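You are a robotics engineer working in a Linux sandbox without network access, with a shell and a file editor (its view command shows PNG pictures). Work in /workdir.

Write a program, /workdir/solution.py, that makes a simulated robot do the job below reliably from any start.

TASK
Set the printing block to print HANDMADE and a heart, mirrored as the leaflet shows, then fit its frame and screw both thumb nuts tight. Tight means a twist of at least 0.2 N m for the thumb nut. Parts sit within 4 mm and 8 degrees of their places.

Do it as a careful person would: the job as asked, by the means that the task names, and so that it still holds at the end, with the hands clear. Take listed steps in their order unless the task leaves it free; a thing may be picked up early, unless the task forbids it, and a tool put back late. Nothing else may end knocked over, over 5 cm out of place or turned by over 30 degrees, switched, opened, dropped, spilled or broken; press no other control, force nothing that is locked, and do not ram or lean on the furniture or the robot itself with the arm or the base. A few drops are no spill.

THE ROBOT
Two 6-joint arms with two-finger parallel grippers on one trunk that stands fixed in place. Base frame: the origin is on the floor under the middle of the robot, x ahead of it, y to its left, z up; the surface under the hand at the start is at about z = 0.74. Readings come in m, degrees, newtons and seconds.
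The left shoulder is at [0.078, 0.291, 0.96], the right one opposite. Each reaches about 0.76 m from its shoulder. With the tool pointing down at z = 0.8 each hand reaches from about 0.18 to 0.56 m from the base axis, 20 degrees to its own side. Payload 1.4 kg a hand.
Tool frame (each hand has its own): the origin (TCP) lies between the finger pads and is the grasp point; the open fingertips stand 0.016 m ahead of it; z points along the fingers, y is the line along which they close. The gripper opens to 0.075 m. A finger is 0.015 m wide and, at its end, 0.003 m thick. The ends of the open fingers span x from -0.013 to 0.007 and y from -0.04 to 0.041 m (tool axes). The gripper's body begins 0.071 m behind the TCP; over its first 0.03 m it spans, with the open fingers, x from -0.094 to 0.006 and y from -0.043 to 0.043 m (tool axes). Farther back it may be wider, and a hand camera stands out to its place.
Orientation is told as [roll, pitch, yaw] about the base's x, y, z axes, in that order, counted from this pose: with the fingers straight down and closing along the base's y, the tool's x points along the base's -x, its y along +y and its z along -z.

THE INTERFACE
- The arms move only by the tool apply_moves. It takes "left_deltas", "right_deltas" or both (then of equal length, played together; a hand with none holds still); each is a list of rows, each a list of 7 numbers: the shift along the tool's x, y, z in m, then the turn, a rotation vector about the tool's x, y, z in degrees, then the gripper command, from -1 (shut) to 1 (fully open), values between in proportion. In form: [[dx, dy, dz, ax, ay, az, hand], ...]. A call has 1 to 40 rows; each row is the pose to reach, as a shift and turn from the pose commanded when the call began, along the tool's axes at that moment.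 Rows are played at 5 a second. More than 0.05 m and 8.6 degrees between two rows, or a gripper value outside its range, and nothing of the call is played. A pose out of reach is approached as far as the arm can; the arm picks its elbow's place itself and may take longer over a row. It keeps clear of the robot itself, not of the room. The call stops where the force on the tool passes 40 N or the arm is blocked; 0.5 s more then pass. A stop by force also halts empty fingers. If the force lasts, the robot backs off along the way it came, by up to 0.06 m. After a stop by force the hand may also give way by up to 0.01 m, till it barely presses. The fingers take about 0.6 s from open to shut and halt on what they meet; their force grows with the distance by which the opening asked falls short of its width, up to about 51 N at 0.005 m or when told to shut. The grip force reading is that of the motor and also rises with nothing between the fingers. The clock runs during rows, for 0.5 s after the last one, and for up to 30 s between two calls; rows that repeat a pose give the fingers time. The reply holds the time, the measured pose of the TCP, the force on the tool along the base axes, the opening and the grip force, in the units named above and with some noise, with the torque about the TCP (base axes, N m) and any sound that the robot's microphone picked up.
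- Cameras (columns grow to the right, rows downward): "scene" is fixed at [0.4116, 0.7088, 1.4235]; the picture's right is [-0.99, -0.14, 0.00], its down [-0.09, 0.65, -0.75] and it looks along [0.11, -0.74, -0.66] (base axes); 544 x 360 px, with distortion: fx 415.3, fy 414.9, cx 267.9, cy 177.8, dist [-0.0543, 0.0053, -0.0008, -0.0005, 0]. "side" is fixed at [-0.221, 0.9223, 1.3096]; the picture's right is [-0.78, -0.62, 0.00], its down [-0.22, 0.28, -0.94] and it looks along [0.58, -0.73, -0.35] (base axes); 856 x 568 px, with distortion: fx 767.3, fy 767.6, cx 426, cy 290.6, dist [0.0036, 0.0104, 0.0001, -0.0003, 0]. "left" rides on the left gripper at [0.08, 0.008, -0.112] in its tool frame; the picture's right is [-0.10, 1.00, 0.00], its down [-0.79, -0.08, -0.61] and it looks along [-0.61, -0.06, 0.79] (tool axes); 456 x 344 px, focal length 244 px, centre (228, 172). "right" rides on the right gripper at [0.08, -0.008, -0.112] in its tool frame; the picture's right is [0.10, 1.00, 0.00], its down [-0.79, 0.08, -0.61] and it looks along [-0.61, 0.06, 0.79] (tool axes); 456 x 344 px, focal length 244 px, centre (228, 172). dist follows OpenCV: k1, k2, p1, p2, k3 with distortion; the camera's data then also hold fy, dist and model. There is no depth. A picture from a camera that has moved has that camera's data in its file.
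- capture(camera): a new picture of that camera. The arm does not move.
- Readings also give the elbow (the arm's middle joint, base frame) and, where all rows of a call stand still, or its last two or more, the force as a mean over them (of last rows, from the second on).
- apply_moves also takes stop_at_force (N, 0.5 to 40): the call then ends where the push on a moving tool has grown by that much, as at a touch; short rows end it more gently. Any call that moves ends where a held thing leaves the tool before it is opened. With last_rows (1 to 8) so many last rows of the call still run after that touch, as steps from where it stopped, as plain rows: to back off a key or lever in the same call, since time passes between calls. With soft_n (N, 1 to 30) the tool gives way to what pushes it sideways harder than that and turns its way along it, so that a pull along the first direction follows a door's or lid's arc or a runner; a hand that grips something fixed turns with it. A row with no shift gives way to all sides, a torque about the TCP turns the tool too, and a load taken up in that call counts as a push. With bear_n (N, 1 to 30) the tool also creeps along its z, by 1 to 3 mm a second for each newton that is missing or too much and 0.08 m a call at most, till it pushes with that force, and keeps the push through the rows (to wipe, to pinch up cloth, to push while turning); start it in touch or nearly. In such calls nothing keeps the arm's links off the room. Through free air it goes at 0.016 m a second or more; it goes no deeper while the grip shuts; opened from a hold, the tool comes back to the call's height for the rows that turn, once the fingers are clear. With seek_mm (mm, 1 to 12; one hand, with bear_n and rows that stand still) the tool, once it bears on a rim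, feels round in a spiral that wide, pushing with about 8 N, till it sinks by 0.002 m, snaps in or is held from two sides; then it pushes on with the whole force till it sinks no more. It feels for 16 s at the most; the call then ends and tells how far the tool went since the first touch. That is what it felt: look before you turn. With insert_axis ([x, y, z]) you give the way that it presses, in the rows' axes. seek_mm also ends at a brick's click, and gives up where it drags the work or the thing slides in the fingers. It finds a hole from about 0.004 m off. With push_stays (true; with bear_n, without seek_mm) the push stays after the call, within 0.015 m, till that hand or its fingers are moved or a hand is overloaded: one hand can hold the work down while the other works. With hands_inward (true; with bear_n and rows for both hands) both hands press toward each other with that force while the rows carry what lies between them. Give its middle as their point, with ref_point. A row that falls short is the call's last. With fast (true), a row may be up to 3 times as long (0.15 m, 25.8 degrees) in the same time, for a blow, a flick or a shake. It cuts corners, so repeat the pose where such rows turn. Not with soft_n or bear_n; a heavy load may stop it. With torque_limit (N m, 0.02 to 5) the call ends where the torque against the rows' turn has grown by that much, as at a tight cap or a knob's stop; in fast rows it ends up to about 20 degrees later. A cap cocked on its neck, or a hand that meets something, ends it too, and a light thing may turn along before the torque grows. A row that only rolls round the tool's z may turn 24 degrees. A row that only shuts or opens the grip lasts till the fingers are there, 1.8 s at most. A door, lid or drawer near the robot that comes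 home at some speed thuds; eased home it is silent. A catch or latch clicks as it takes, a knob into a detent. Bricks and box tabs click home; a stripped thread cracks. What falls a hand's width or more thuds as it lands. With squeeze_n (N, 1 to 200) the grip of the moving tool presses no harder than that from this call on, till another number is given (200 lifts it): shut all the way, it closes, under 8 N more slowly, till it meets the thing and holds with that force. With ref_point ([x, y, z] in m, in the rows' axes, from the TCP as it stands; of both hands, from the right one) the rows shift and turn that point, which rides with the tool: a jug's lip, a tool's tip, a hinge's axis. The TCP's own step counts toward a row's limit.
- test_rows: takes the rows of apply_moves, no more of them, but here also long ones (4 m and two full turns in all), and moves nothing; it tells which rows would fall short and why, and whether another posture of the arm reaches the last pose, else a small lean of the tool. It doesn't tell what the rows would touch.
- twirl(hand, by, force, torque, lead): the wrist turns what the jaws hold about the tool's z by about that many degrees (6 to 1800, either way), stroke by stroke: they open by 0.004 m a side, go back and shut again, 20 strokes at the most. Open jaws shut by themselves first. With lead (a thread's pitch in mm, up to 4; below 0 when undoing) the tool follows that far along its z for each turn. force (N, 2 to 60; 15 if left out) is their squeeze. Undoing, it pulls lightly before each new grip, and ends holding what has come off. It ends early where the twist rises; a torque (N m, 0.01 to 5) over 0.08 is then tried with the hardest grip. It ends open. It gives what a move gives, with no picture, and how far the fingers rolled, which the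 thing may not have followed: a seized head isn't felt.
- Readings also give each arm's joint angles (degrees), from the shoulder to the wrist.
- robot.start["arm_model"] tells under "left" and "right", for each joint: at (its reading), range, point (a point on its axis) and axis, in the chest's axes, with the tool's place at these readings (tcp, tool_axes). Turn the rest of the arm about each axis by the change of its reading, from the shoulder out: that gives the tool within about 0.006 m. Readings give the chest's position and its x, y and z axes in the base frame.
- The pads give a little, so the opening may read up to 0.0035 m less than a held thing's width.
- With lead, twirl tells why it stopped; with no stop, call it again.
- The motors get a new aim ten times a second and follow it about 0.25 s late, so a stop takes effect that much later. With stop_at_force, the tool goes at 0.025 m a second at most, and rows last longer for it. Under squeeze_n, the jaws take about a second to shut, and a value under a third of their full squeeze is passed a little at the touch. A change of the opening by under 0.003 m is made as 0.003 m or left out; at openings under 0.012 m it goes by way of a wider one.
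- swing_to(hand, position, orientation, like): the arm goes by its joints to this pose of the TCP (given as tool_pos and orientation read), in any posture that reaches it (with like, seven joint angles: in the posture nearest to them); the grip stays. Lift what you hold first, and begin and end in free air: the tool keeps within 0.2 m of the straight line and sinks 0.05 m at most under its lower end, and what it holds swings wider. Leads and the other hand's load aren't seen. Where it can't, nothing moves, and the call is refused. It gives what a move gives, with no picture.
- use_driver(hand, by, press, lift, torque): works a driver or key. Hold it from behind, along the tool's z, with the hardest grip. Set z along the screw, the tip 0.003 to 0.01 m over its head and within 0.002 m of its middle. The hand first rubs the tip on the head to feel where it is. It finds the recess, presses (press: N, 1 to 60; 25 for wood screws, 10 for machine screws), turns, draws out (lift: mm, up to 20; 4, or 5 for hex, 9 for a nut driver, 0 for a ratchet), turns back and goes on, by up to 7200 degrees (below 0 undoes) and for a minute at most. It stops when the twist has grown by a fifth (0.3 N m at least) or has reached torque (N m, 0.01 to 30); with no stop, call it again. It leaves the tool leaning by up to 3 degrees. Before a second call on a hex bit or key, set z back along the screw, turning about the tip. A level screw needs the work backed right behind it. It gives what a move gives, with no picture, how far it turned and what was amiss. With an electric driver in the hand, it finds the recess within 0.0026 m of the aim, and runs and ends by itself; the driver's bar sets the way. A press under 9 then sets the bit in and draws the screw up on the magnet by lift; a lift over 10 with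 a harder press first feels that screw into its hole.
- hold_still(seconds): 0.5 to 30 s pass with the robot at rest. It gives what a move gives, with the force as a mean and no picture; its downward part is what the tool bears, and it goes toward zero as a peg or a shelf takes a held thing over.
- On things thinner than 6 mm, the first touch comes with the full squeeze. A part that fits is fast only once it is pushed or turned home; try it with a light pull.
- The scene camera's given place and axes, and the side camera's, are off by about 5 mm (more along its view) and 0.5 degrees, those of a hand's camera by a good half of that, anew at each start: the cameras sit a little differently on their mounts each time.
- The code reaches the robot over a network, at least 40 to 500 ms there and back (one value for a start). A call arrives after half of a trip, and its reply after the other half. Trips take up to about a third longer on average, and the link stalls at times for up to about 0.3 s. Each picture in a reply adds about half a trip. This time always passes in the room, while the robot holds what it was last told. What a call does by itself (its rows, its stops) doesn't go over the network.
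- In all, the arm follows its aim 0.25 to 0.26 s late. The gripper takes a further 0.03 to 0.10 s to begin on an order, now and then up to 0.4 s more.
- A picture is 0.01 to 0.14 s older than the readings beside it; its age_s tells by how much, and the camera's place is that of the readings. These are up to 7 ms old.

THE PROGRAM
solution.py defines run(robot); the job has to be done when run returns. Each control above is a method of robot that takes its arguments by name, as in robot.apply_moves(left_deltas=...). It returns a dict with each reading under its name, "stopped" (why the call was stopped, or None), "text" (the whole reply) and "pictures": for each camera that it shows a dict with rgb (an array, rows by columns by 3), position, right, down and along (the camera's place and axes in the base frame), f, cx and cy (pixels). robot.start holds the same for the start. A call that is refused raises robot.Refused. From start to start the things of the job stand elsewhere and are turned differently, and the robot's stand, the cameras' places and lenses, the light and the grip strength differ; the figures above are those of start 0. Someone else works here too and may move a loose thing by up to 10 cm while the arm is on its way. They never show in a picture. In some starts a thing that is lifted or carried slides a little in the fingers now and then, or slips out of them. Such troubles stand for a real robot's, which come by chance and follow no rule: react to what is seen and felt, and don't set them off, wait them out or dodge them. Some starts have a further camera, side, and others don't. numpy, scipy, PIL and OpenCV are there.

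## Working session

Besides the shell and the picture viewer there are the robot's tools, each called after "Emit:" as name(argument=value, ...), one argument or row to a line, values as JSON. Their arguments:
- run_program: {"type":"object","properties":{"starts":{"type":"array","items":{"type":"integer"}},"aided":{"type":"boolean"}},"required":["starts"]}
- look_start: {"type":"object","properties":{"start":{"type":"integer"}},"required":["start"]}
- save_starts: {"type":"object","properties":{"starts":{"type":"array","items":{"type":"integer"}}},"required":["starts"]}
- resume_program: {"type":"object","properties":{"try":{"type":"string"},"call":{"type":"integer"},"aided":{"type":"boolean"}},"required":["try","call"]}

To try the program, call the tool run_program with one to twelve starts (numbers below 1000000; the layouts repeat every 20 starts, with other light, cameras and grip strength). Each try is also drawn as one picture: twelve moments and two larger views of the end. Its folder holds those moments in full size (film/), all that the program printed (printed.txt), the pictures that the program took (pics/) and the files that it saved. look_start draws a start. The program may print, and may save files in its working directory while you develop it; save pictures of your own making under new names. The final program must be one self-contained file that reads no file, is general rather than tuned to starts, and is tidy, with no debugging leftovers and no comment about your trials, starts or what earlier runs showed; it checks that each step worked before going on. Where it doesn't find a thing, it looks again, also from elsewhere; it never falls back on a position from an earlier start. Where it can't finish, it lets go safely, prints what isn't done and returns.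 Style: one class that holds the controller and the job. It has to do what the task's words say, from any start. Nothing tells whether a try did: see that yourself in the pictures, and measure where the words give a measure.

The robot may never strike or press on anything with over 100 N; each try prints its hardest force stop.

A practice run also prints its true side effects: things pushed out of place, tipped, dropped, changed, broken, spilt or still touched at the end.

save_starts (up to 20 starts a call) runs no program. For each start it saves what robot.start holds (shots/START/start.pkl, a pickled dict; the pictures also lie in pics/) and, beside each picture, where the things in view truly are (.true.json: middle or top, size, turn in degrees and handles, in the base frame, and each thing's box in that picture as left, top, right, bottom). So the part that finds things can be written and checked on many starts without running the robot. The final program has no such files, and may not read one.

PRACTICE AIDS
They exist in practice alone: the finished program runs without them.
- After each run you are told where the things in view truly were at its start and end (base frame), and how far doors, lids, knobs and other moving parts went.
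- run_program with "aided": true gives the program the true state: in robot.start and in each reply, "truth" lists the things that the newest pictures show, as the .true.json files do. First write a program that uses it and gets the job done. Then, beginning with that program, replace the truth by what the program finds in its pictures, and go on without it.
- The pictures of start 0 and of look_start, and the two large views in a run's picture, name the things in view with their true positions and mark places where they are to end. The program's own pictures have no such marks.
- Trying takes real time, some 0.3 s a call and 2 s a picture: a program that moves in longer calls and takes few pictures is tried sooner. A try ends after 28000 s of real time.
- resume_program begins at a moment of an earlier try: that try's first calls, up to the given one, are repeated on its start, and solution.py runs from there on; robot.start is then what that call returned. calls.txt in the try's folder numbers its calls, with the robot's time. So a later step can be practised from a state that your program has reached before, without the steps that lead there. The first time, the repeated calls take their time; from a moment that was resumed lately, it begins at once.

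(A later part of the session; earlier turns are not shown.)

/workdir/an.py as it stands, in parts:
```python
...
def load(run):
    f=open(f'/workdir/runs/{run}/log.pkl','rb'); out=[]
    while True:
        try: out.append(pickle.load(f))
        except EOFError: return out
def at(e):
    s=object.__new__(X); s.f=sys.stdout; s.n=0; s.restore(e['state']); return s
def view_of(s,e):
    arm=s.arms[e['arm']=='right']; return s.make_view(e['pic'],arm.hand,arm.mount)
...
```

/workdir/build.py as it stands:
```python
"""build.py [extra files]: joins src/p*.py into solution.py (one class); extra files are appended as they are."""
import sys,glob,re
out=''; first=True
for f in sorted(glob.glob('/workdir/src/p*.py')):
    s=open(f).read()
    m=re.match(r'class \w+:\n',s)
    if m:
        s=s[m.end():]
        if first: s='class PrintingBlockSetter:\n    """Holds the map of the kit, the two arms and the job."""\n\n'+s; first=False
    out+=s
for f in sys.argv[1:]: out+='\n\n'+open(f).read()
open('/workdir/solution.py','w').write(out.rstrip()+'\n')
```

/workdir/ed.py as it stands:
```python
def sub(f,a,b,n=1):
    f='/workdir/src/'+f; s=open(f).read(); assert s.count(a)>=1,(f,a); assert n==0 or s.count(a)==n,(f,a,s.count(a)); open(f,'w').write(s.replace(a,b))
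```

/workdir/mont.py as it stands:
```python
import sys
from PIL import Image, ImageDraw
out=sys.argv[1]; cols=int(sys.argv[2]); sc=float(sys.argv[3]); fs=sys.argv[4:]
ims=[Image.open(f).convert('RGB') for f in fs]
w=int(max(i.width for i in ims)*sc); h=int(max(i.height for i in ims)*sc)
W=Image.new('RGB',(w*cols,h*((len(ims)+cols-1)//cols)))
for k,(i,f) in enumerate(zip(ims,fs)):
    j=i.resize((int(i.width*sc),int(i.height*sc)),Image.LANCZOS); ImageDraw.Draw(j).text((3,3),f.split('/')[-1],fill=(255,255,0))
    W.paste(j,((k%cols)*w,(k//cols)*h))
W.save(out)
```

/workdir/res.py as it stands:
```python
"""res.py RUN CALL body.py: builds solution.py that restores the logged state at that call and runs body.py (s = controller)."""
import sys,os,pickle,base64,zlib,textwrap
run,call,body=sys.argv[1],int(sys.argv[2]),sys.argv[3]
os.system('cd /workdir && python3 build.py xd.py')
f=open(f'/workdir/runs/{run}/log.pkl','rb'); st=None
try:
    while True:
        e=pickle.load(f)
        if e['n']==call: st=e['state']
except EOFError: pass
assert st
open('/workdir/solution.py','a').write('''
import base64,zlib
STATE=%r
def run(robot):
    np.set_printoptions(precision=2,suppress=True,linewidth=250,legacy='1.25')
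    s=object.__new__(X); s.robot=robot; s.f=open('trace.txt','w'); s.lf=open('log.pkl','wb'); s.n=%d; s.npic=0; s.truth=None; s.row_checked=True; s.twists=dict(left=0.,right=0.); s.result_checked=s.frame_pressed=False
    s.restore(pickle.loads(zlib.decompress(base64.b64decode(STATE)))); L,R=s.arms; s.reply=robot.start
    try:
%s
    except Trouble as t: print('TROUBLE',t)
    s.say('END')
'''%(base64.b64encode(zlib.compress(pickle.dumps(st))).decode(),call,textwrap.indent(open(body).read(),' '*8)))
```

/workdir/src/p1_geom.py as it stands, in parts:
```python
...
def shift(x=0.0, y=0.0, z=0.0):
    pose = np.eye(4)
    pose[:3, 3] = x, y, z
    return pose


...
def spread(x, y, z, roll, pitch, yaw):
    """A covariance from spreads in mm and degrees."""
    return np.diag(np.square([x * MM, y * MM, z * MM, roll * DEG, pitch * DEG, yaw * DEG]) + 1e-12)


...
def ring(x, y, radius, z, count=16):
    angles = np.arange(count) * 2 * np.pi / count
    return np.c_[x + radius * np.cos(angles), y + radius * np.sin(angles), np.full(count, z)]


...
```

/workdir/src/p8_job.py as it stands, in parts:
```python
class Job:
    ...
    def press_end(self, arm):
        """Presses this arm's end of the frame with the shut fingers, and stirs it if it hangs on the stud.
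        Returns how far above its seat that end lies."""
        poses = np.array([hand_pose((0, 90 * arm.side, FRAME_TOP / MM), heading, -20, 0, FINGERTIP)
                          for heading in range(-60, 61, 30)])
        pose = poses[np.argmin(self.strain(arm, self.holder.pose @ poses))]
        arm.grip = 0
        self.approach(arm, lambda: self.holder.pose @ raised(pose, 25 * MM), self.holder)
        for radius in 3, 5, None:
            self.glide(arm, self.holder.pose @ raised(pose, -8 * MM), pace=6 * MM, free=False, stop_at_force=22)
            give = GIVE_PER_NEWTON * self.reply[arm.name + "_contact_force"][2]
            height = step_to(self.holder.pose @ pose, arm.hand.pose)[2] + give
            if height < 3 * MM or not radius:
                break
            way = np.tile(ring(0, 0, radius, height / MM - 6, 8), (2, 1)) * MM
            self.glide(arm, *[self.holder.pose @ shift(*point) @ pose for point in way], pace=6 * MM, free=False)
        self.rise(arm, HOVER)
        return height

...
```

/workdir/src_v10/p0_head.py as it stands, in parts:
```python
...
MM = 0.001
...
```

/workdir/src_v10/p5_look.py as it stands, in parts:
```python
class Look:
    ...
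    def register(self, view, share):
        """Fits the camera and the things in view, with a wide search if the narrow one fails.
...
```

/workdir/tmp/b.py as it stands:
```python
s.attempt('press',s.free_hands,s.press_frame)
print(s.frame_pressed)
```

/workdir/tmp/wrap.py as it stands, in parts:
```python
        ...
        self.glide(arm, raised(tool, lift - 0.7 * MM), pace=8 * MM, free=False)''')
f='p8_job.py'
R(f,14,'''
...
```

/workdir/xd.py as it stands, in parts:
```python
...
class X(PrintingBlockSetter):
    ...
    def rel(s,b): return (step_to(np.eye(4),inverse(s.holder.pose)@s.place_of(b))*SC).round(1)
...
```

```bash
cd /workdir && cat runs/050_start105/trace.txt | cut -c1-170; python3 mont.py tmp/m.png 2 2 runs/050_start105/pics/*_left.png runs/050_start105/pics/*_right.png; ls runs/050_start105/pics/
```

```text
236 STEP press t497 wall 516
237   move r 23 t502 miss [-0.9  0.9 -0.1  0.3  0.   0.1] open 75.0 F [ 4. -1.  0.] Tz -0.03  
238   move l 20 t507 miss [ 1.9 -0.5  1.2  0.2 -0.5  0.4] open 0.0 F [-4.  2.  1.] Tz -0.09  
239 look 1 l True 211 0.67 inn [-0.3  0.2  0.4 -0.1  0.  -0. ] 0.1s  [('frame', None, 79, 0.26, False)]
240   move l 10 t510 miss [0. 0. 0. 0. 0. 0.] open 0.0 F [-3.  0.  5.] Tz -0.03 stopped in row 10 (left hand): the force on the tool changed by as much as was asked; the 
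241   move l 18 t514 miss [-2.5  2.1  3.4  1.   0.4  0. ] open 0.0 F [-6.  2. 16.] Tz 0.1  
242   move l 4 t515 miss [-1.4  0.7  8.1  0.5  0.3  0.1] open 0.0 F [-4.  2. 30.] Tz 0.09  
243   move l 19 t520 miss [-3.7  2.6  3.   1.2  0.9  0. ] open 0.0 F [-8.  2. 16.] Tz 0.08  
244   move l 4 t521 miss [-0.9  0.2  8.6  0.5  0.4  0. ] open 0.0 F [-4.  2. 29.] Tz 0.06  
245   move l 6 t523 miss [-1.7 -0.7 -2.9  0.   0.2 -0.1] open 0.0 F [ 1.  0. -3.] Tz 0.02  
245 PRESS left 6.1 ('true', array([ 0.94, -1.05, 33.  ]), 0, -87.0)
246   move l 20 t527 miss [-0.2 -0.5  1.   0.3  0.2 -0.1] open 0.0 F [ 4. -0.  1.] Tz 0.04  
247   move r 28 t534 miss [ 2.8  0.2 -5.1  0.5  0.2 -0.1] open 0.0 F [-6. -5.  2.] Tz 0.08  
248 look 2 r True 216 0.69 inn [-0.3  0.   0.3  0.  -0.   0.1] 0.1s  [('frame', None, 77, 0.28, False)]
249   move r 10 t536 miss [0. 0. 0. 0. 0. 0.] open 0.0 F [-1. -2.  7.] Tz -0.01 stopped in row 10 (right hand): the force on the tool changed by as much as was asked; the
250   move r 18 t540 miss [-3.6  0.7  3.   0.2  0.5  0. ] open 0.0 F [-8. -4. 14.] Tz -0.02  
251   move r 4 t542 miss [-1.9 -0.8  8.5 -0.4  0.1  0.1] open 0.0 F [-3. -2. 24.] Tz 0.01  
252   move r 19 t546 miss [-3.9  1.5  3.3  0.3  1.   0.1] open 0.0 F [-8. -3. 12.] Tz -0.07  
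253   move r 4 t548 miss [-1.5 -0.3  8.7 -0.3  0.1  0.1] open 0.0 F [-2. -2. 24.] Tz 0.06  
254   move r 6 t550 miss [-0.3 -0.1 -3.  -0.4 -0.   0.1] open 0.0 F [ 5.  3. -2.] Tz 0.05  
254 PRESS right 5.4 ('true', array([ 0.94, -1.05, 33.  ]), 0, -88.0)
255   move r 28 t556 miss [-2.1 -0.9 -0.7 -0.7  0.5  0.1] open 0.0 F [ 5. -2.  0.] Tz -0.01  
256   move l 21 t560 miss [ 5.1 -2.  -0.4 -0.5 -0.2  0.4] open 0.0 F [-6.  3.  0.] Tz -0.04  
257 look 3 l True 211 0.66 inn [-0.3  0.  -0.1  0.2  0.  -0. ] 0.1s  [('frame', None, 80, 0.31, False)]
258   move l 10 t563 miss [0. 0. 0. 0. 0. 0.] open 0.0 F [-2.  2.  7.] Tz 0.0 stopped in row 10 (left hand): the force on the tool changed by as much as was asked; the co
259   move l 18 t568 miss [-2.   1.1  3.2  0.3  0.5  0.1] open 0.0 F [-7.  3. 16.] Tz 0.08  
260   move l 4 t569 miss [-0.5 -0.7  8.6 -0.   0.2  0.1] open 0.0 F [-5.  1. 29.] Tz 0.06  
261   move l 19 t573 miss [-3.2  2.   3.   0.6  0.6  0. ] open 0.0 F [-7.  2. 14.] Tz 0.05  
262   move l 4 t575 miss [-0.2 -0.9  8.8  0.1  0.1 -0.1] open 0.0 F [-6.  2. 28.] Tz -0.03  
263   move l 6 t576 miss [-0.6 -1.4 -3.  -0.3  0.3 -0.1] open 0.0 F [ 0. -1. -3.] Tz 0.05  
263 PRESS left 6.1 ('true', array([ 0.94, -1.05, 33.  ]), 0, -87.0)
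264   move l 20 t581 miss [-1.3  0.3  0.6  0.5  0.  -0.1] open 0.0 F [4. 0. 0.] Tz 0.08  
265   move r 28 t587 miss [ 4.5  1.8 -0.8  0.8 -0.  -0.4] open 0.0 F [-7. -4.  1.] Tz 0.04  
266 look 4 r True 221 0.71 inn [-0.8  0.4  0.1 -0.   0.1  0.1] 0.1s  [('frame', None, 75, 0.23, False)]
267   move r 10 t590 miss [-0.4 -0.3  9.5  0.2  0.6 -0.2] open 0.0 F [-2. -1. 22.] Tz 0.01  
268   move r 19 t594 miss [ 0.3  1.8  3.7  0.8  0.5 -0. ] open 0.0 F [-8. -2.  9.] Tz -0.06  
269   move r 4 t596 miss [ 1.8  0.2  9.4  0.5 -0.  -0. ] open 0.0 F [-1. -1. 20.] Tz 0.06  
270   move r 19 t600 miss [-0.3  2.8  4.   1.1  0.3  0. ] open 0.0 F [-8. -2.  8.] Tz -0.03  
271   move r 4 t602 miss [ 3.3  0.1  4.8  0.2 -0.2 -0. ] open 0.0 F [-1. -2. 15.] Tz 0.07  
272   move r 6 t603 miss [ 2.6 -2.1 -0.8 -0.4  0.2 -0.3] open 0.0 F [ 0.  1. -4.] Tz 0.02  
272 PRESS right -0.4 ('true', array([ 0.94, -1.05, 33.  ]), 0, -87.0)
273 look 5 r True 236 0.83 inn [ 1.5 -1.  -0.2  0.   0.4 -0. ] 1.1s  [('nut', None, 17, 0.53, False)]
273 TROUBLE the frame does not lie flat on the holder
273 END
282_left.json
282_left.png
292_right.json
292_right.png
302_left.json
302_left.png
312_right.json
312_right.png
319_right.json
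319_right.png
```

```bash
cd /workdir && python3 - <<'E'
from ed import sub
sub('p8_job.py','for radius in 3, 5, None:','for radius in 7, 10, None:')
sub('p8_job.py','np.tile(ring(0, 0, radius, height / MM - 6, 8), (2, 1))','np.tile(ring(0, 0, radius, height / MM - 4, 8), (2, 1))')
E
python3 res.py 034_start105 236 tmp/b.py
```

```text
(no output)
```

Emit:
resume_program(
  try="034_start105",
  call=236,
  aided=true,
)

```text
start 105: the program ran to its end; ended at 630 s after 37 calls; force stops 0; side effects: none; picture: runs/051_start105/film.png
truly, at the start (base frame, m): type holder middle [0.473, 0.053, 0.768], turned -87.0 degrees; letter h block middle [0.562, -0.128, 0.766], turned -81.0 degrees; letter a block middle [0.471, 0.299, 0.766], turned -85.0 degrees; letter n block middle [0.544, 0.242, 0.766], turned -90.0 degrees; letter d block middle [0.404, 0.235, 0.766], turned -83.0 degrees; letter m block middle [0.492, -0.131, 0.766], turned -91.0 degrees; letter a block middle [0.495, -0.191, 0.766], turned -84.0 degrees; letter d block middle [0.565, -0.187, 0.766], turned 90.0 degrees; letter e block middle [0.423, -0.134, 0.766], turned 96.0 degrees; heart block middle [0.474, 0.239, 0.766], turned 93.0 degrees; locking frame middle [0.608, 0.06, 0.763], turned -87.0 degrees; thumb nut middle [0.398, 0.094, 0.754], turned -87.0 degrees; thumb nut middle [0.403, 0.006, 0.754], turned -87.0 degrees; letter t block middle [0.402, 0.295, 0.766], turned -93.0 degrees; letter l block middle [0.541, 0.302, 0.766], turned -82.0 degrees; printing project board middle [0.518, 0.056, 0.751], turned -87.0 degrees
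truly, at the end (base frame, m): type holder middle [0.474, 0.053, 0.768], turned -87.0 degrees; letter h block middle [0.478, -0.011, 0.778], turned -87.0 degrees; letter a block middle [0.477, 0.004, 0.778], turned -87.0 degrees; letter n block middle [0.476, 0.02, 0.778], turned -87.0 degrees; letter d block middle [0.475, 0.036, 0.778], turned -87.0 degrees; letter m block middle [0.475, 0.052, 0.778], turned -87.0 degrees; letter a block middle [0.474, 0.068, 0.778], turned -87.0 degrees; letter d block middle [0.473, 0.083, 0.778], turned -87.0 degrees; letter e block middle [0.472, 0.099, 0.778], turned -87.0 degrees; heart block middle [0.472, 0.115, 0.778], turned -87.0 degrees; locking frame middle [0.474, 0.053, 0.775], turned -87.0 degrees; thumb nut middle [0.398, 0.094, 0.754], turned -87.0 degrees; thumb nut middle [0.403, 0.006, 0.754], turned -87.0 degrees; printing project board middle [0.519, 0.055, 0.751], turned -87.0 degrees; letter k block middle [0.425, -0.194, 0.766], turned -87.0 degrees; letter t block middle [0.402, 0.295, 0.766], turned -93.0 degrees
An attempt to press failed: the frame does not lie flat on the holder.
False
```

```bash
cd /workdir && cat runs/051_start105/trace.txt | cut -c1-130
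```

```text
236 STEP press t497 wall 1
237   move r 23 t502 miss [-0.4  1.1 -0.1  0.2  0.3  0.1] open 75.0 F [ 4. -1.  0.] Tz -0.03  
238   move l 20 t507 miss [ 1.7 -0.5  1.  -0.  -0.2  0.2] open 0.0 F [-6.  2.  0.] Tz -0.07  
239 look 1 l True 213 0.65 inn [-0.5 -0.2  0.4 -0.1  0.  -0.1] 0.1s  [('frame', None, 80, 0.26, False)]
240   move l 10 t510 miss [0. 0. 0. 0. 0. 0.] open 0.0 F [-2.  1.  6.] Tz 0.0 stopped in row 10 (left hand): the force on the tool
241   move l 34 t517 miss [-5.2  4.5  1.5  0.9  1.3  0.1] open 0.0 F [-7.  3. 13.] Tz 0.07  
242   move l 5 t519 miss [-0.7  0.5  9.4  0.3 -0.   0.2] open 0.0 F [-3.  0. 22.] Tz 0.07  
243   move l 35 t526 miss [-6.9  5.4  1.8  1.5  1.6  0.3] open 0.0 F [-9.  3. 13.] Tz 0.1  
244   move l 5 t528 miss [-0.6  0.1  9.2 -0.1  0.1  0.1] open 0.0 F [-2.  1. 22.] Tz 0.05  
245   move l 6 t530 miss [-1.  -0.3 -2.8 -0.1  0.1 -0. ] open 0.0 F [ 1.  0. -3.] Tz 0.03  
245 PRESS left 5.5 ('true', array([ 0.94, -1.05, 33.  ]), 0, -87.0)
246   move l 20 t534 miss [-0.5  0.1  1.   0.4  0.2 -0. ] open 0.0 F [ 4. -0.  1.] Tz 0.04  
247   move r 28 t540 miss [ 2.8 -0.4 -5.   0.4  0.3 -0.2] open 0.0 F [-4. -3.  2.] Tz 0.1  
248 look 2 r True 212 0.67 inn [ 0.2 -0.3  0.1  0.  -0.  -0.1] 0.1s  [('frame', None, 77, 0.35, False)]
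249   move r 10 t543 miss [0. 0. 0. 0. 0. 0.] open 0.0 F [-0.  1.  6.] Tz 0.0 stopped in row 10 (right hand): the force on the too
250   move r 34 t550 miss [-5.2  2.   1.5  0.5  1.   0.2] open 0.0 F [-8. -3. 12.] Tz -0.03  
251   move r 4 t552 miss [-1.4 -1.3  8.3 -0.6 -0.2 -0. ] open 0.0 F [-6. -4. 24.] Tz 0.02  
252   move r 35 t560 miss [-6.6  3.6  1.8  1.1  1.2  0.1] open 0.0 F [-9. -3. 13.] Tz -0.11  
253   move r 5 t561 miss [-1.2 -1.   8.5 -0.7 -0.1  0.1] open 0.0 F [-3. -2. 24.] Tz 0.09  
254   move r 6 t563 miss [-1.  -1.6 -4.7 -0.7 -0.1 -0.2] open 0.0 F [ 0.  1. -2.] Tz 0.0  
254 PRESS right 5.1 ('true', array([-0.05, -1.  , 33.  ]), 0, -87.0)
255   move r 28 t569 miss [-1.  -1.6 -1.4 -0.6  0.4  0.4] open 0.0 F [ 4. -2.  0.] Tz -0.03  
256   move l 20 t574 miss [ 4.  -1.3 -0.  -0.4 -0.3  0.3] open 0.0 F [-2.  0.  1.] Tz -0.04  
257 look 3 l True 212 0.65 inn [ 0.2  0.4 -0.1  0.1  0.   0. ] 0.1s  [('frame', None, 81, 0.25, False)]
258   move l 10 t577 miss [0. 0. 0. 0. 0. 0.] open 0.0 F [-0. -0.  6.] Tz 0.01 stopped in row 10 (left hand): the force on the too
259   move l 33 t584 miss [-4.7  3.3  1.4  1.   1.2 -0.1] open 0.0 F [-7.  3. 14.] Tz 0.05  
260   move l 4 t585 miss [-0.3 -0.6  9.4  0.3 -0.  -0. ] open 0.0 F [-2.  0. 22.] Tz 0.05  
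261   move l 35 t593 miss [-6.9  4.2  1.7  1.5  1.7  0.1] open 0.0 F [-8.  2. 14.] Tz 0.05  
262   move l 5 t594 miss [-0.3 -0.5  9.2 -0.2  0.   0. ] open 0.0 F [-2.  0. 22.] Tz 0.06  
263   move l 6 t596 miss [ 0.  -1.6 -2.5 -0.2  0.4 -0.2] open 0.0 F [ 4. -3. -3.] Tz 0.04  
263 PRESS left 5.4 ('true', array([ 0.94, -1.05, 33.  ]), 0, -87.0)
264   move l 20 t601 miss [-1.2  0.1 -0.9  0.3  0.1 -0. ] open 0.0 F [4. 2. 1.] Tz 0.03  
265   move r 28 t607 miss [ 2.6  2.5  0.2  0.9 -0.1  0. ] open 0.0 F [-4. -2.  1.] Tz 0.08  
266 look 4 r True 226 0.69 inn [-0.7  0.4  0.2 -0.1  0.   0.1] 0.1s  [('frame', None, 75, 0.23, False)]
267   move r 10 t610 miss [-0.5  0.8  9.4  0.3  0.6  0. ] open 0.0 F [-7. -4. 20.] Tz 0.03  
268   move r 34 t617 miss [-1.9  2.5  2.5  0.8  0.7  0. ] open 0.0 F [-8. -3.  6.] Tz -0.03  
269   move r 4 t618 miss [ 2.2 -0.7  9.3 -0.2 -0.1 -0.2] open 0.0 F [-0. -2. 21.] Tz 0.05  
270   move r 35 t626 miss [ 1.3 -1.2 -0.3 -0.3 -0.  -0.3] open 0.0 F [-7. -3.  0.] Tz -0.08  
271   move r 5 t628 miss [ 6.5 -6.1  5.1 -1.5 -1.  -0.4] open 0.0 F [ 1. -2. 14.] Tz 0.09  
272   move r 6 t629 miss [ 3.9 -4.4 -0.6 -1.2 -0.5 -0.6] open 0.0 F [ 3.  2. -2.] Tz -0.02  
272 PRESS right -0.2 ('true', array([ 0.94, -1.05, 33.  ]), 0, -87.0)
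273 look 5 r True 236 0.84 inn [ 1.9 -1.9 -0.3 -0.   0.3 -0.1] 1.0s  
273 TROUBLE the frame does not lie flat on the holder
273 END
```

```bash
cd /workdir && cat an.py; python3 build.py xd.py; cat > t45.py <<'E'
exec(open('an.py').read())
np.set_printoptions(precision=2,suppress=True,linewidth=200)
for run,calls in ('034_start105',(239,244,249,254)),('035_start117',(249,254,259,264)),('034_start103',(254,259,264)),('041_start1050',(264,269)),('050_start105',(239,248,257,266,273)):
    for e in load(run):
        if 'pic' in e and e['n'] in calls:
            s=at(e); v=view_of(s,e)
            s.frame.pose=shift(0,0,(30 if e['n']!=273 else 24)*MM); s.frame.parent=s.holder; s.frame.covariance=spread(1.5,1.5,0.1,0.01,0.01,0.4)
            s.holder.covariance=spread(1,1,0,0,0,.5); v.carrier.covariance=spread(1,1,1,.3,.3,.3)
            s.register(v,0.5)
            print(run,e['n'],e['arm'],s.rel(s.frame),round(s.frame.agreement,2),round(s.holder.agreement,2))
E
python3 t45.py
```

```text
"""an.py: helpers for reading a try's log"""
import sys,io,builtins
exec(open('/workdir/solution.py').read())
np.set_printoptions(precision=1,suppress=True,linewidth=220,legacy='1.25')
def load(run):
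    f=open(f'/workdir/runs/{run}/log.pkl','rb'); out=[]
    while True:
        try: out.append(pickle.load(f))
        except EOFError: return out
def at(e):
    s=object.__new__(X); s.f=sys.stdout; s.n=0; s.restore(e['state']); return s
def view_of(s,e):
    arm=s.arms[e['arm']=='right']; return s.make_view(e['pic'],arm.hand,arm.mount)
def overlay(s,e,sc=3):
    v=view_of(s,e); B=s.scene(); E=s.visible_edges(v,B); s.find_edges(v,E,3)
    im=cv2.resize(v.rgb.clip(0,255).astype(np.uint8)[...,::-1],None,fx=sc,fy=sc,interpolation=cv2.INTER_CUBIC)
    for m,a,f,r in zip(E.middle,E.along,E.found,E.offset):
        c=(255,0,0) if not f else (0,255,0) if abs(r)<0.8 else (0,0,255)
        cv2.line(im,tuple((((m-a*0.3+0.5)*sc-0.5)*16).round().astype(int)),tuple((((m+a*0.3+0.5)*sc-0.5)*16).round().astype(int)),c,1,cv2.LINE_AA,4)
    return im
def sheet(run,looks,box=(120,70,340,260),sc=3,cols=2,out='/workdir/tmp/o.png',raw=False):
    L=[e for e in load(run) if 'pic' in e]; ims=[]
    for k in looks:
        e=L[k-1]; im=cv2.resize(e['pic']['rgb'][...,::-1],None,fx=sc,fy=sc,interpolation=cv2.INTER_CUBIC) if raw else overlay(at(e),e,sc)
        im=im[box[1]*sc:box[3]*sc,box[0]*sc:box[2]*sc].copy(); cv2.putText(im,str(k),(4,18),0,0.6,(0,255,255),2); ims.append(im)
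    while len(ims)%cols: ims.append(ims[0]*0)
    cv2.imwrite(out,np.vstack([np.hstack(ims[i:i+cols]) for i in range(0,len(ims),cols)]))
034_start105 239 left [ 0.7 -1.  30.  -0.  -0.  -0.1] 0.86 0.89
034_start105 244 right [ 0.7 -0.4 30.   0.  -0.  -0.1] 0.95 0.87
034_start105 249 left [ 0.8 -1.  30.  -0.  -0.  -0. ] 0.83 0.88
034_start105 254 right [ 0.9 -0.1 30.   0.  -0.  -0.1] 0.93 0.82
035_start117 249 left [ 0.9 -1.  30.  -0.  -0.  -0. ] 0.84 0.88
035_start117 254 right [ 1.  -0.4 30.   0.  -0.  -0. ] 0.79 0.82
035_start117 259 left [ 1.1 -1.  30.  -0.   0.  -0. ] 0.74 0.95
035_start117 264 right [ 1.2 -0.4 30.   0.  -0.  -0. ] 0.76 0.85
034_start103 254 left [ 0.5 -1.  30.  -0.  -0.  -0.2] 0.91 0.88
034_start103 259 right [ 0.5 -0.4 30.   0.  -0.  -0.2] 0.84 0.82
034_start103 264 left [ 0.5 -1.1 30.  -0.  -0.  -0.2] 0.88 0.88
041_start1050 264 left [-0.3 -1.  30.  -0.  -0.  -0. ] 0.88 0.93
041_start1050 269 right [-0.2 -0.3 30.   0.  -0.  -0.1] 0.74 0.76
050_start105 239 left [ 0.7 -1.  30.  -0.  -0.  -0.1] 0.89 0.89
050_start105 248 right [ 0.9 -0.4 30.   0.  -0.  -0.1] 0.8 0.86
050_start105 257 left [ 1.1 -0.9 30.  -0.  -0.  -0. ] 0.89 0.89
050_start105 266 right [ 1.1 -0.2 30.   0.  -0.  -0.1] 0.93 0.85
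050_start105 273 right [-0.3  0.4 24.   0.  -0.   0. ] 0.82 0.79
```

```bash
cd /workdir && python3 - <<'E'
import glob,re
for f in sorted(glob.glob('runs/03[345]*/trace.txt')+glob.glob('runs/041*/trace.txt')):
    L=open(f).read().split('\n')
    for i,l in enumerate(L):
        if 'STEP press' in l and 'move' in L[i-1] and 'WATCH' in L[i-3]:
            g=lambda l: re.search(r'miss \[([^\]]*)\].*F (\[[^\]]*\])',l)
            a,b=g(L[i-6]),g(L[i-2])
            plan=[x for x in L[:i] if 'PLAN frame' in x][-1]
            p=[x.split()[3] for x in L[i:] if 'PRESS' in x][:2]
            print(f[5:18].ljust(14),re.search(r'slant.*cost \S+',plan).group(0),'W',' '.join(L[i-3].split('-> [')[1].split(']')[0].split()[:3]).ljust(16),'miss',' '.join(a.group(1).split()[:3]).ljust(15),a.group(2).ljust(14),'->',' '.join(b.group(1).split()[:3]).ljust(15),b.group(2).ljust(14),p)
E
```

```text
033_start43/t  slant 41 tilt 10 cost 0.67 W -0.4 -0.3 35.8   miss -0.2 0.5 -2.4   [1. 0. 0.]     -> 2.4 -1.3 -0.3   [-4.  1.  0.]  ['-0.2', '-0.5']
033_start45/t  slant 41 tilt 10 cost 0.67 W 0.9 0.7 35.3     miss 0.5 0.1 2.      [-4.  3.  6.]  -> 3.9 -0.5 4.9    [0. 0. 2.]     ['0.4', '-0.2']
033_start52/t  slant 41 tilt 10 cost 0.67 W 0.9 0.1 34.4     miss 0.2 -0.7 2.     [-5.  3.  6.]  -> 4.1 -1.4 3.4    [1. 1. 6.]     ['0.7', '0.7']
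033_start58/t  slant 42 tilt 14 cost 1.33 W 1. -0.6 34.8     miss -0.1 -1.2 2.2   [0. 1. 4.]     -> 3. -2.4 4.6     [ 2. -1.  2.]  ['0.3', '0.0']
034_start100/  slant 41 tilt 10 cost 0.67 W 0.6 0.1 34.6     miss -0.4 -1. 1.9    [-4.  1.  4.]  -> 2.9 -1.6 3.9    [ 1. -2.  1.]  ['0.3', '0.1']
034_start101/  slant 43 tilt 16 cost 2.07 W 1.1 0. 34.4      miss -0.6 -1.6 1.9   [-7.  4.  7.]  -> 1.9 -3. 4.8     [ 2. -0.  1.]  ['-0.1', '0.4']
034_start102/  slant 41 tilt 10 cost 0.67 W 0.4 -0. 34.7     miss -1. -1.9 2.1    [-5.  3.  7.]  -> 3. -3.8 4.1     [1. 3. 6.]     ['-0.6', '-0.1']
034_start103/  slant 41 tilt 10 cost 0.67 W -0.1 -0.4 33.9   miss 0.1 -0.5 1.8    [-1.  0.  2.]  -> 3.2 -2. 3.1     [-4.  2.  3.]  ['5.5', '5.7']
034_start104/  slant 41 tilt 12 cost 1.20 W -0.4 -0.9 37.    miss -0.7 -0.4 -1.4  [1. 1. 1.]     -> 1.7 -1. -0.1    [-0.  0. -0.]  ['0.2', '-1.0']
034_start105/  slant 41 tilt 10 cost 0.67 W 0.4 -0.7 35.1    miss -0.5 -1.3 2.6   [-1.  2.  5.]  -> 2.3 -2. 4.7     [0. 0. 1.]     ['6.0', '5.4']
034_start105/  slant 40 tilt 1 cost 0.40 W 0.6 -0.2 33.1    miss -0. -0.4 0.8    [-1. -0.  1.]  -> 0.5 -1. 1.2     [-7.  1.  2.]  ['0.3', '0.1']
034_start106/  slant 43 tilt 16 cost 2.07 W 0.6 -0.5 34.4    miss -0.4 -1.6 1.9   [-4.  2.  5.]  -> 3.3 -2.9 4.6    [ 1. -1.  1.]  ['0.4', '-0.2']
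034_start107/  slant 42 tilt 14 cost 1.33 W 0.9 -0.2 34.7    miss 0.5 0.1 2.2     [-4.  2.  8.]  -> 3.8 -0.7 5.1    [2. 0. 2.]     ['0.4', '-0.1']
034_start108/  slant 41 tilt 12 cost 1.20 W 0.6 -0.6 34.7    miss -0.6 -2.2 2.6   [-0.  1.  5.]  -> 3.3 -4.3 4.3    [-5.  2.  5.]  ['0.4', '-0.6']
034_start109/  slant 41 tilt 10 cost 0.67 W 1. -0.2 34.3     miss 0.4 -1. 1.7     [-7.  2.  6.]  -> 3.3 -1.4 3.9    [1. 0. 2.]     ['1.0', '0.6']
034_start110/  slant 41 tilt 8 cost 0.53 W 0.7 -0.1 34.6    miss -0.4 -1.3 2.2   [-0. -0.  5.]  -> 3.6 -3.1 3.7    [-3.  1.  5.]  ['-0.8', '0.2']
034_start111/  slant 41 tilt 10 cost 0.67 W -0.2 0.4 34.8    miss -0.3 0.9 1.4    [-1.  2.  4.]  -> 3.7 -0.7 2.7    [-2.  3.  4.]  ['1.2', '-1.1']
035_start100/  slant 41 tilt 10 cost 0.67 W 0.4 -0.9 35.2    miss -0.4 -1.7 2.7   [-0.  2.  4.]  -> 2. -3.1 4.8     [-0.  0.  1.]  ['0.2', '0.2']
035_start107/  slant 42 tilt 14 cost 1.33 W 0.7 -0. 35.1     miss -0.5 -1.5 2.4   [-2.  1.  5.]  -> 3.3 -3.1 4.6    [-3.  1.  5.]  ['-0.1', '-0.3']
035_start108/  slant 41 tilt 12 cost 1.20 W 0.8 0.3 34.9     miss -0.1 -0.5 1.9   [-3.  3.  7.]  -> 2.9 -1.4 4.9    [1. 0. 1.]     ['0.2', '-0.5']
035_start111/  slant 41 tilt 12 cost 2.07 W 0.2 0.3 31.8     miss 0.4 0.5 -0.6    [-1.  0.  3.]  -> 3.8 -1.1 0.6    [-2.  1.  2.]  ['1.2', '-1.2']
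035_start112/  slant 41 tilt 10 cost 0.67 W 1. 0.4 34.8      miss -0.6 -1.4 2.6   [-1.  2.  4.]  -> 3.3 -2.8 4.2    [1. 0. 5.]     ['0.1', '0.9']
035_start113/  slant 41 tilt 10 cost 0.67 W 0.5 0. 33.8      miss 0.1 -0.2 1.3    [-2.  1.  5.]  -> 3.8 -2.3 2.9    [-1.  2.  3.]  ['0.1', '-0.1']
035_start114/  slant 41 tilt 12 cost 1.20 W 0.4 0.6 34.9     miss -1. -0.9 2.     [-3.  2.  6.]  -> 2.4 -1.4 4.7    [ 1. -0.  0.]  ['0.8', '-0.7']
035_start115/  slant 41 tilt 8 cost 0.53 W -0. 1. 35.3      miss -0.4 0.9 2.2    [-1.  2.  5.]  -> 2.8 0.1 4.5     [ 0. -1.  1.]  ['0.4', '0.2']
035_start116/  slant 42 tilt 14 cost 1.33 W 1.4 -0.7 35.2    miss 0.8 -0.5 2.1    [-2.  4.  8.]  -> 4.3 -1.4 5.4    [1. 1. 2.]     ['-0.1', '-0.1']
035_start117/  slant 41 tilt 8 cost 0.53 W 1.1 -0.8 34.2    miss 0.2 -2. 2.3     [-5.  3.  5.]  -> 3.9 -2.3 3.4    [-5.  1.  4.]  ['6.0', '4.8']
035_start117/  slant 40 tilt 0 cost 0.40 W -0.2 0.6 31.1    miss -0.5 0.5 -0.4   [-4.  1.  0.]  -> 0.4 -1.2 0.4    [-6.  2.  1.]  ['0.8', '-0.6']
035_start118/  slant 42 tilt 14 cost 1.33 W 0.2 -0.5 34.7    miss 0.8 0.2 1.7     [-6.  5.  6.]  -> 5.2 -0.4 4.9    [1. 0. 1.]     ['-0.4', '-0.1']
041_start1006  slant 43 tilt 16 cost 2.07 W 1. 0.1 35.4      miss 0.3 -0.8 2.1    [-5.  4.  7.]  -> 4.6 -2.2 4.7    [-2.  3.  7.]  ['-0.0', '0.6']
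041_start1015  slant 41 tilt 8 cost 0.53 W 0.3 -0.4 33.     miss 0. -1.1 0.9     [-6.  3.  4.]  -> 2.6 -1.3 2.3    [1. 1. 0.]     ['-0.0', '0.2']
041_start1018  slant 42 tilt 14 cost 1.33 W 0.6 -0.9 35.1    miss -0.2 -1.3 2.3   [-1.  1.  5.]  -> 2.9 -2.5 5.1    [ 0. -0.  2.]  ['0.2', '-0.5']
041_start1029  slant 41 tilt 10 cost 0.67 W 0.7 -0.4 34.8    miss -0.5 -1.9 2.7   [-2.  0.  5.]  -> 3.7 -2.8 4.3    [-4.  3.  5.]  ['0.2', '-0.1']
041_start1033  slant 41 tilt 10 cost 0.67 W 0.4 -0.8 34.4    miss -0.2 -1. 1.7    [-5.  3.  6.]  -> 3.4 -2.7 3.2    [-4.  4.  4.]  ['0.2', '-0.2']
041_start1034  slant 42 tilt 14 cost 1.33 W 0.6 -0.3 34.9    miss -0.1 -1.3 2.2   [0. 0. 4.]     -> 2.7 -2.7 4.7    [ 0. -0.  2.]  ['0.0', '0.7']
041_start1043  slant 41 tilt 10 cost 0.67 W 0.1 0.1 35.5     miss -0.3 -1.2 2.8   [-1.  2.  6.]  -> 3.2 -2.9 4.2    [-6.  4.  3.]  ['-0.5', '0.3']
041_start1044  slant 41 tilt 12 cost 1.20 W -0.3 -0.2 33.8   miss -0.7 -0.4 1.7   [-2.  1.  2.]  -> 2.4 -1.8 3.8    [ 1. -0.  1.]  ['0.5', '-0.3']
041_start1050  slant 41 tilt 8 cost 0.53 W -0.4 -0.3 32.7   miss 0.1 -0.7 0.2    [1. 2. 3.]     -> 1.8 -2.8 0.7    [2. 2. 4.]     ['6.6', '6.3']
041_start1057  slant 41 tilt 8 cost 0.53 W 0.3 -0.2 33.     miss -0.1 -0.5 0.3   [-1. -0.  3.]  -> 3.5 -2. 1.8     [ 0. -1.  2.]  ['0.1', '-0.2']
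041_start1061  slant 43 tilt 16 cost 2.07 W 0.8 -0.7 35.     miss 0.8 -0.2 1.9    [-4.  3.  6.]  -> 3.9 -1.5 5.3    [ 1. -1. -1.]  ['-0.5', '-0.2']
041_start119/  slant 41 tilt 12 cost 1.20 W 0.5 0.1 34.7     miss -0.1 -0.9 2.1   [-3.  3.  6.]  -> 3.4 -1.9 3.8    [-1.  1.  6.]  ['0.3', '-0.3']
```

```bash
cd /workdir && python3 - <<'E'
from ed import sub
sub('p8_job.py','for radius in 7, 10, None:','for radius in 9, 12, None:')
sub('p8_job.py','np.tile(ring(0, 0, radius, height / MM - 4, 8), (2, 1)) * MM','ring(0, 0, radius, height / MM - 1.5, 8)[[3, 7, 3, 1, 5, 1, 4, 0, 4]] * MM')
E
python3 res.py 034_start105 236 tmp/b.py
```

```text
(no output)
```

Emit:
resume_program(
  try="034_start105",
  call=236,
  aided=true,
)

```text
start 105: the program ran to its end; ended at 540 s after 13 calls; force stops 0; side effects: none; picture: runs/052_start105/film.png
truly, at the start (base frame, m): type holder middle [0.473, 0.053, 0.768], turned -87.0 degrees; letter h block middle [0.562, -0.128, 0.766], turned -81.0 degrees; letter a block middle [0.471, 0.299, 0.766], turned -85.0 degrees; letter n block middle [0.544, 0.242, 0.766], turned -90.0 degrees; letter d block middle [0.404, 0.235, 0.766], turned -83.0 degrees; letter m block middle [0.492, -0.131, 0.766], turned -91.0 degrees; letter a block middle [0.495, -0.191, 0.766], turned -84.0 degrees; letter d block middle [0.565, -0.187, 0.766], turned 90.0 degrees; letter e block middle [0.423, -0.134, 0.766], turned 96.0 degrees; heart block middle [0.474, 0.239, 0.766], turned 93.0 degrees; locking frame middle [0.608, 0.06, 0.763], turned -87.0 degrees; thumb nut middle [0.398, 0.094, 0.754], turned -87.0 degrees; thumb nut middle [0.403, 0.006, 0.754], turned -87.0 degrees; letter t block middle [0.402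, 0.295, 0.766], turned -93.0 degrees; letter l block middle [0.541, 0.302, 0.766], turned -82.0 degrees; printing project board middle [0.518, 0.056, 0.751], turned -87.0 degrees
truly, at the end (base frame, m): type holder middle [0.473, 0.053, 0.768], turned -87.0 degrees; letter h block middle [0.476, -0.011, 0.778], turned -87.0 degrees; letter a block middle [0.475, 0.004, 0.778], turned -87.0 degrees; letter n block middle [0.475, 0.02, 0.778], turned -87.0 degrees; letter d block middle [0.474, 0.036, 0.778], turned -87.0 degrees; letter m block middle [0.473, 0.052, 0.778], turned -87.0 degrees; letter a block middle [0.473, 0.068, 0.778], turned -87.0 degrees; letter d block middle [0.472, 0.083, 0.778], turned -87.0 degrees; letter e block middle [0.471, 0.099, 0.778], turned -87.0 degrees; heart block middle [0.47, 0.115, 0.778], turned -87.0 degrees; locking frame middle [0.474, 0.053, 0.775], turned -87.0 degrees; thumb nut middle [0.398, 0.094, 0.754], turned -87.0 degrees; thumb nut middle [0.403, 0.006, 0.754], turned -87.0 degrees; printing project board middle [0.518, 0.055, 0.751], turned -87.0 degrees; letter k block middle [0.425, -0.194, 0.766], turned -87.0 degrees; letter t block middle [0.401, 0.295, 0.766], turned -93.0 degrees
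True
```

```bash
cd /workdir && cat runs/052_start105/trace.txt | cut -c1-130
```

```text
236 STEP press t497 wall 2
237   move r 23 t502 miss [-0.4  1.1 -0.1  0.2  0.3  0.1] open 75.0 F [ 4. -1.  0.] Tz -0.03  
238   move l 20 t507 miss [ 1.6 -0.3  1.1  0.2 -0.4  0.3] open 0.0 F [-5.  2.  1.] Tz -0.09  
239 look 1 l True 212 0.67 inn [-0.3 -0.   0.4 -0.1  0.1 -0. ] 0.1s  [('frame', None, 80, 0.26, False)]
240   move l 10 t510 miss [0. 0. 0. 0. 0. 0.] open 0.0 F [-3.  1.  6.] Tz 0.0 stopped in row 10 (left hand): the force on the tool
241   move l 40 t518 miss [-1.6  1.7 -2.6  0.2  0.3  0.1] open 0.0 F [ 7. -2. -2.] Tz -0.06  
242   move l 3 t519 miss [-0.8  0.5 -3.1  0.2  0.2  0.1] open 0.0 F [ 6. -1. -2.] Tz -0.07  
243   move l 5 t521 miss [0. 0. 0. 0. 0. 0.] open 0.0 F [ 2. -2.  6.] Tz -0.04 stopped in row 5 (left hand): the force on the tool
244   move l 6 t523 miss [-0.3  0.2 -3.7  0.1  0.2 -0.1] open 0.0 F [ 0. -1. -3.] Tz 0.04  
244 PRESS left 0.2 ('true', array([ 0.94, -1.05, 33.  ]), 0, -87.0)
245   move l 20 t528 miss [-1.   1.3 -0.5  0.3 -0.2  0.1] open 0.0 F [ 3. -0. -1.] Tz 0.03  
246   move r 28 t534 miss [ 2.4 -1.9 -5.3  0.2  0.4 -0.3] open 0.0 F [-7. -5.  1.] Tz 0.04  
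247 look 2 r True 219 0.81 inn [ 0.1 -0.9  0.5  0.   0.1 -0. ] 1.2s  
248   move r 10 t538 miss [-0.9 -3.4  4.8 -0.6  0.6 -0.3] open 0.0 F [-1. -2. 18.] Tz 0.04  
249   move r 6 t540 miss [ 0.9 -1.8 -3.6 -0.5  0.1 -0.4] open 0.0 F [ 0.  0. -3.] Tz -0.01  
249 PRESS right 0.3 ('true', array([ 1.  , -0.06, 27.  ]), 0, -87.0)
249 END
```

```bash
cd /workdir && python3 res.py 035_start117 246 tmp/b.py
```

```text
(no output)
```

Emit:
resume_program(
  try="035_start117",
  call=246,
  aided=true,
)

```text
start 117: the program ran to its end; ended at 590 s after 16 calls; force stops 0; side effects: none; picture: runs/053_start117/film.png
truly, at the start (base frame, m): type holder middle [0.469, 0.061, 0.768], turned -87.0 degrees; letter h block middle [0.558, -0.119, 0.766], turned -81.0 degrees; letter a block middle [0.467, 0.307, 0.766], turned -85.0 degrees; letter n block middle [0.54, 0.25, 0.766], turned -90.0 degrees; letter d block middle [0.4, 0.243, 0.766], turned -83.0 degrees; letter m block middle [0.489, -0.123, 0.766], turned -91.0 degrees; letter a block middle [0.492, -0.183, 0.766], turned -84.0 degrees; letter d block middle [0.561, -0.179, 0.766], turned 90.0 degrees; letter e block middle [0.419, -0.126, 0.766], turned 96.0 degrees; heart block middle [0.47, 0.247, 0.766], turned 93.0 degrees; locking frame middle [0.604, 0.068, 0.763], turned -87.0 degrees; thumb nut middle [0.394, 0.102, 0.754], turned -87.0 degrees; thumb nut middle [0.399, 0.014, 0.754], turned -87.0 degrees; letter t block middle [0.397, 0.303, 0.766], turned -93.0 degrees; letter l block middle [0.537, 0.31, 0.766], turned -82.0 degrees; printing project board middle [0.514, 0.064, 0.751], turned -87.0 degrees
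truly, at the end (base frame, m): type holder middle [0.469, 0.061, 0.768], turned -87.0 degrees; letter h block middle [0.472, -0.003, 0.778], turned -87.0 degrees; letter a block middle [0.472, 0.013, 0.778], turned -87.0 degrees; letter n block middle [0.471, 0.028, 0.778], turned -87.0 degrees; letter d block middle [0.47, 0.044, 0.778], turned -87.0 degrees; letter m block middle [0.47, 0.06, 0.778], turned -87.0 degrees; letter a block middle [0.469, 0.076, 0.778], turned -87.0 degrees; letter d block middle [0.468, 0.091, 0.778], turned -87.0 degrees; letter e block middle [0.467, 0.107, 0.778], turned -87.0 degrees; heart block middle [0.467, 0.123, 0.778], turned -87.0 degrees; locking frame middle [0.47, 0.06, 0.775], turned -87.0 degrees; thumb nut middle [0.394, 0.102, 0.754], turned -87.0 degrees; thumb nut middle [0.399, 0.014, 0.754], turned -87.0 degrees; printing project board middle [0.514, 0.064, 0.751], turned -87.0 degrees; letter k block middle [0.422, -0.186, 0.766], turned -87.0 degrees; letter t block middle [0.397, 0.303, 0.766], turned -93.0 degrees
True
```

```bash
cd /workdir && grep -E "PRESS|move" runs/053_start117/trace.txt | cut -c1-110; python3 res.py 034_start103 251 tmp/b.py
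```

```text
247   move r 23 t539 miss [-1.1  1.1 -0.   0.3  0.4  0.1] open 75.0 F [ 4. -1.  1.] Tz -0.03  
248   move l 21 t544 miss [ 1.8 -1.6  1.3  0.1 -0.2 -0.1] open 0.0 F [-3.  1.  1.] Tz -0.1  
250   move l 10 t547 miss [0. 0. 0. 0. 0. 0.] open 0.0 F [-2.  1.  6.] Tz -0.01 stopped in row 10 (left hand):
251   move l 40 t555 miss [ 2.4  1.6  0.2  0.1 -0.5  0.2] open 0.0 F [ 4. -2.  4.] Tz -0.02  
252   move l 3 t557 miss [ 8.   1.1  0.8  0.3 -1.9  0.3] open 0.0 F [ 6. -1.  1.] Tz -0.05  
253   move l 5 t558 miss [0. 0. 0. 0. 0. 0.] open 0.0 F [ 4. -2.  6.] Tz 0.0 stopped in row 4 (left hand): the
254   move l 40 t567 miss [-0.8  0.8 -2.4 -0.1 -0.1 -0. ] open 0.0 F [-6.  2.  2.] Tz 0.04  
255   move l 11 t570 miss [ 0.1  1.  -2.5  0.2 -0.  -0. ] open 0.0 F [ 5. -1. -2.] Tz -0.02  
256   move l 6 t572 miss [0. 0. 0. 0. 0. 0.] open 0.0 F [ 2. -2.  7.] Tz 0.02 stopped in row 6 (left hand): th
257   move l 6 t574 miss [-0.1  0.5 -2.  -0.1 -0.1 -0. ] open 0.0 F [ 1. -1. -3.] Tz 0.03  
257 PRESS left 0.1 ('true', array([-0.04, -1.  , 33.  ]), 0, -87.0)
258   move l 20 t578 miss [-0.4  0.3 -0.6  0.5 -0.1  0.1] open 0.0 F [ 2.  0. -0.] Tz 0.04  
259   move r 28 t584 miss [ 5.1 -4.1 -4.4 -0.6 -0.1 -0.8] open 0.0 F [-3. -2.  1.] Tz 0.03  
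261   move r 10 t588 miss [-0.3 -3.9  4.3 -0.9  0.3 -0.4] open 0.0 F [ 0. -1. 17.] Tz 0.05  
262   move r 6 t590 miss [ 2.  -2.7 -3.7 -0.6  0.  -0.3] open 0.0 F [ 0.  0. -3.] Tz 0.04  
262 PRESS right -0.5 ('true', array([ 0.96, -1.04, 27.  ]), 0, -87.0)
```

Emit:
resume_program(
  try="034_start103",
  call=251,
  aided=true,
)

```text
start 103: the program ran to its end; ended at 617 s after 16 calls; force stops 0; side effects: none; picture: runs/054_start103/film.png
truly, at the start (base frame, m): type holder middle [0.474, 0.006, 0.768], turned -88.0 degrees; letter h block middle [0.559, -0.176, 0.766], turned -82.0 degrees; letter a block middle [0.476, 0.252, 0.766], turned -86.0 degrees; letter n block middle [0.548, 0.194, 0.766], turned -91.0 degrees; letter d block middle [0.408, 0.19, 0.766], turned -84.0 degrees; letter m block middle [0.489, -0.178, 0.766], turned -92.0 degrees; letter a block middle [0.491, -0.238, 0.766], turned -85.0 degrees; letter d block middle [0.561, -0.236, 0.766], turned 89.0 degrees; letter e block middle [0.419, -0.18, 0.766], turned 95.0 degrees; heart block middle [0.478, 0.192, 0.766], turned 92.0 degrees; locking frame middle [0.608, 0.01, 0.763], turned -88.0 degrees; thumb nut middle [0.399, 0.048, 0.754], turned -88.0 degrees; thumb nut middle [0.402, -0.04, 0.754], turned -88.0 degrees; letter t block middle [0.407, 0.25, 0.766], turned -94.0 degrees; printing project board middle [0.519, 0.008, 0.751], turned -88.0 degrees; letter l block middle [0.546, 0.254, 0.766], turned -83.0 degrees
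truly, at the end (base frame, m): type holder middle [0.473, 0.006, 0.768], turned -89.0 degrees; letter h block middle [0.475, -0.058, 0.778], turned -89.0 degrees; letter a block middle [0.474, -0.042, 0.778], turned -89.0 degrees; letter n block middle [0.474, -0.027, 0.778], turned -89.0 degrees; letter d block middle [0.473, -0.011, 0.778], turned -89.0 degrees; letter m block middle [0.473, 0.005, 0.778], turned -89.0 degrees; letter a block middle [0.473, 0.021, 0.778], turned -89.0 degrees; letter d block middle [0.472, 0.037, 0.778], turned -89.0 degrees; letter e block middle [0.472, 0.052, 0.778], turned -89.0 degrees; heart block middle [0.472, 0.068, 0.778], turned -89.0 degrees; locking frame middle [0.474, 0.006, 0.775], turned -89.0 degrees; thumb nut middle [0.399, 0.048, 0.754], turned -88.0 degrees; thumb nut middle [0.402, -0.04, 0.754], turned -88.0 degrees; printing project board middle [0.519, 0.008, 0.751], turned -88.0 degrees; letter k block middle [0.421, -0.24, 0.766], turned -88.0 degrees; letter t block middle [0.407, 0.25, 0.766], turned -94.0 degrees
True
```

```bash
cd /workdir && grep -E "PRESS|move" runs/054_start103/trace.txt | cut -c1-110; python3 res.py 041_start1050 261 tmp/b.py
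```

```text
252   move r 20 t563 miss [-0.9  3.5  0.4  0.2  0.1 -0.2] open 75.0 F [ 3. -1.  0.] Tz -0.03  
253   move l 21 t568 miss [-0.3  0.8  0.3  0.4 -0.2  0.5] open 0.0 F [-5.  3.  1.] Tz -0.05  
255   move l 10 t572 miss [0. 0. 0. 0. 0. 0.] open 0.0 F [-2.  1.  7.] Tz 0.0 stopped in row 10 (left hand): t
256   move l 40 t581 miss [ 3.  -0.7 -0.1  0.2 -0.6 -0.2] open 0.0 F [ 5. -0.  5.] Tz -0.08  
257   move l 3 t582 miss [ 8.3 -1.   0.6  0.3 -1.9 -0. ] open 0.0 F [ 6. -2.  2.] Tz -0.08  
258   move l 5 t584 miss [0. 0. 0. 0. 0. 0.] open 0.0 F [ 2. -2.  7.] Tz 0.01 stopped in row 4 (left hand): th
259   move l 40 t593 miss [ 0.5  1.6 -2.6  0.2 -0.1  0. ] open 0.0 F [-5.  3.  1.] Tz 0.04  
260   move l 12 t596 miss [-0.3  2.1 -2.6  0.4 -0.1  0.2] open 0.0 F [ 7. -2. -2.] Tz -0.08  
261   move l 6 t599 miss [-4.8  1.   3.7 -0.1  1.   0.2] open 0.0 F [-9.  2. 19.] Tz 0.09  
262   move l 6 t601 miss [-1.  -0.1 -2.4 -0.4  0.1 -0.1] open 0.0 F [ 1. -0. -3.] Tz 0.03  
262 PRESS left -0.8 ('true', array([-0.04, -1.  , 33.  ]), 0, -89.0)
263   move l 23 t606 miss [-2.   0.3  0.5  0.7  0.2  0.1] open 0.0 F [-0. -1. -1.] Tz 0.05  
264   move r 24 t612 miss [ 4.6 -1.  -3.4 -0.1  0.1 -0.6] open 0.0 F [-4. -2.  1.] Tz 0.0  
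266   move r 10 t615 miss [-0.5 -1.6  5.2 -0.7  0.9 -0.4] open 0.0 F [-6. -4. 20.] Tz 0.03  
267   move r 6 t617 miss [ 0.4 -1.3 -2.9 -0.1  0.3 -0.4] open 0.0 F [ 0.  0. -3.] Tz 0.01  
267 PRESS right 1.0 ('true', array([ 1.  , -0.04, 27.  ]), 0, -89.0)
```

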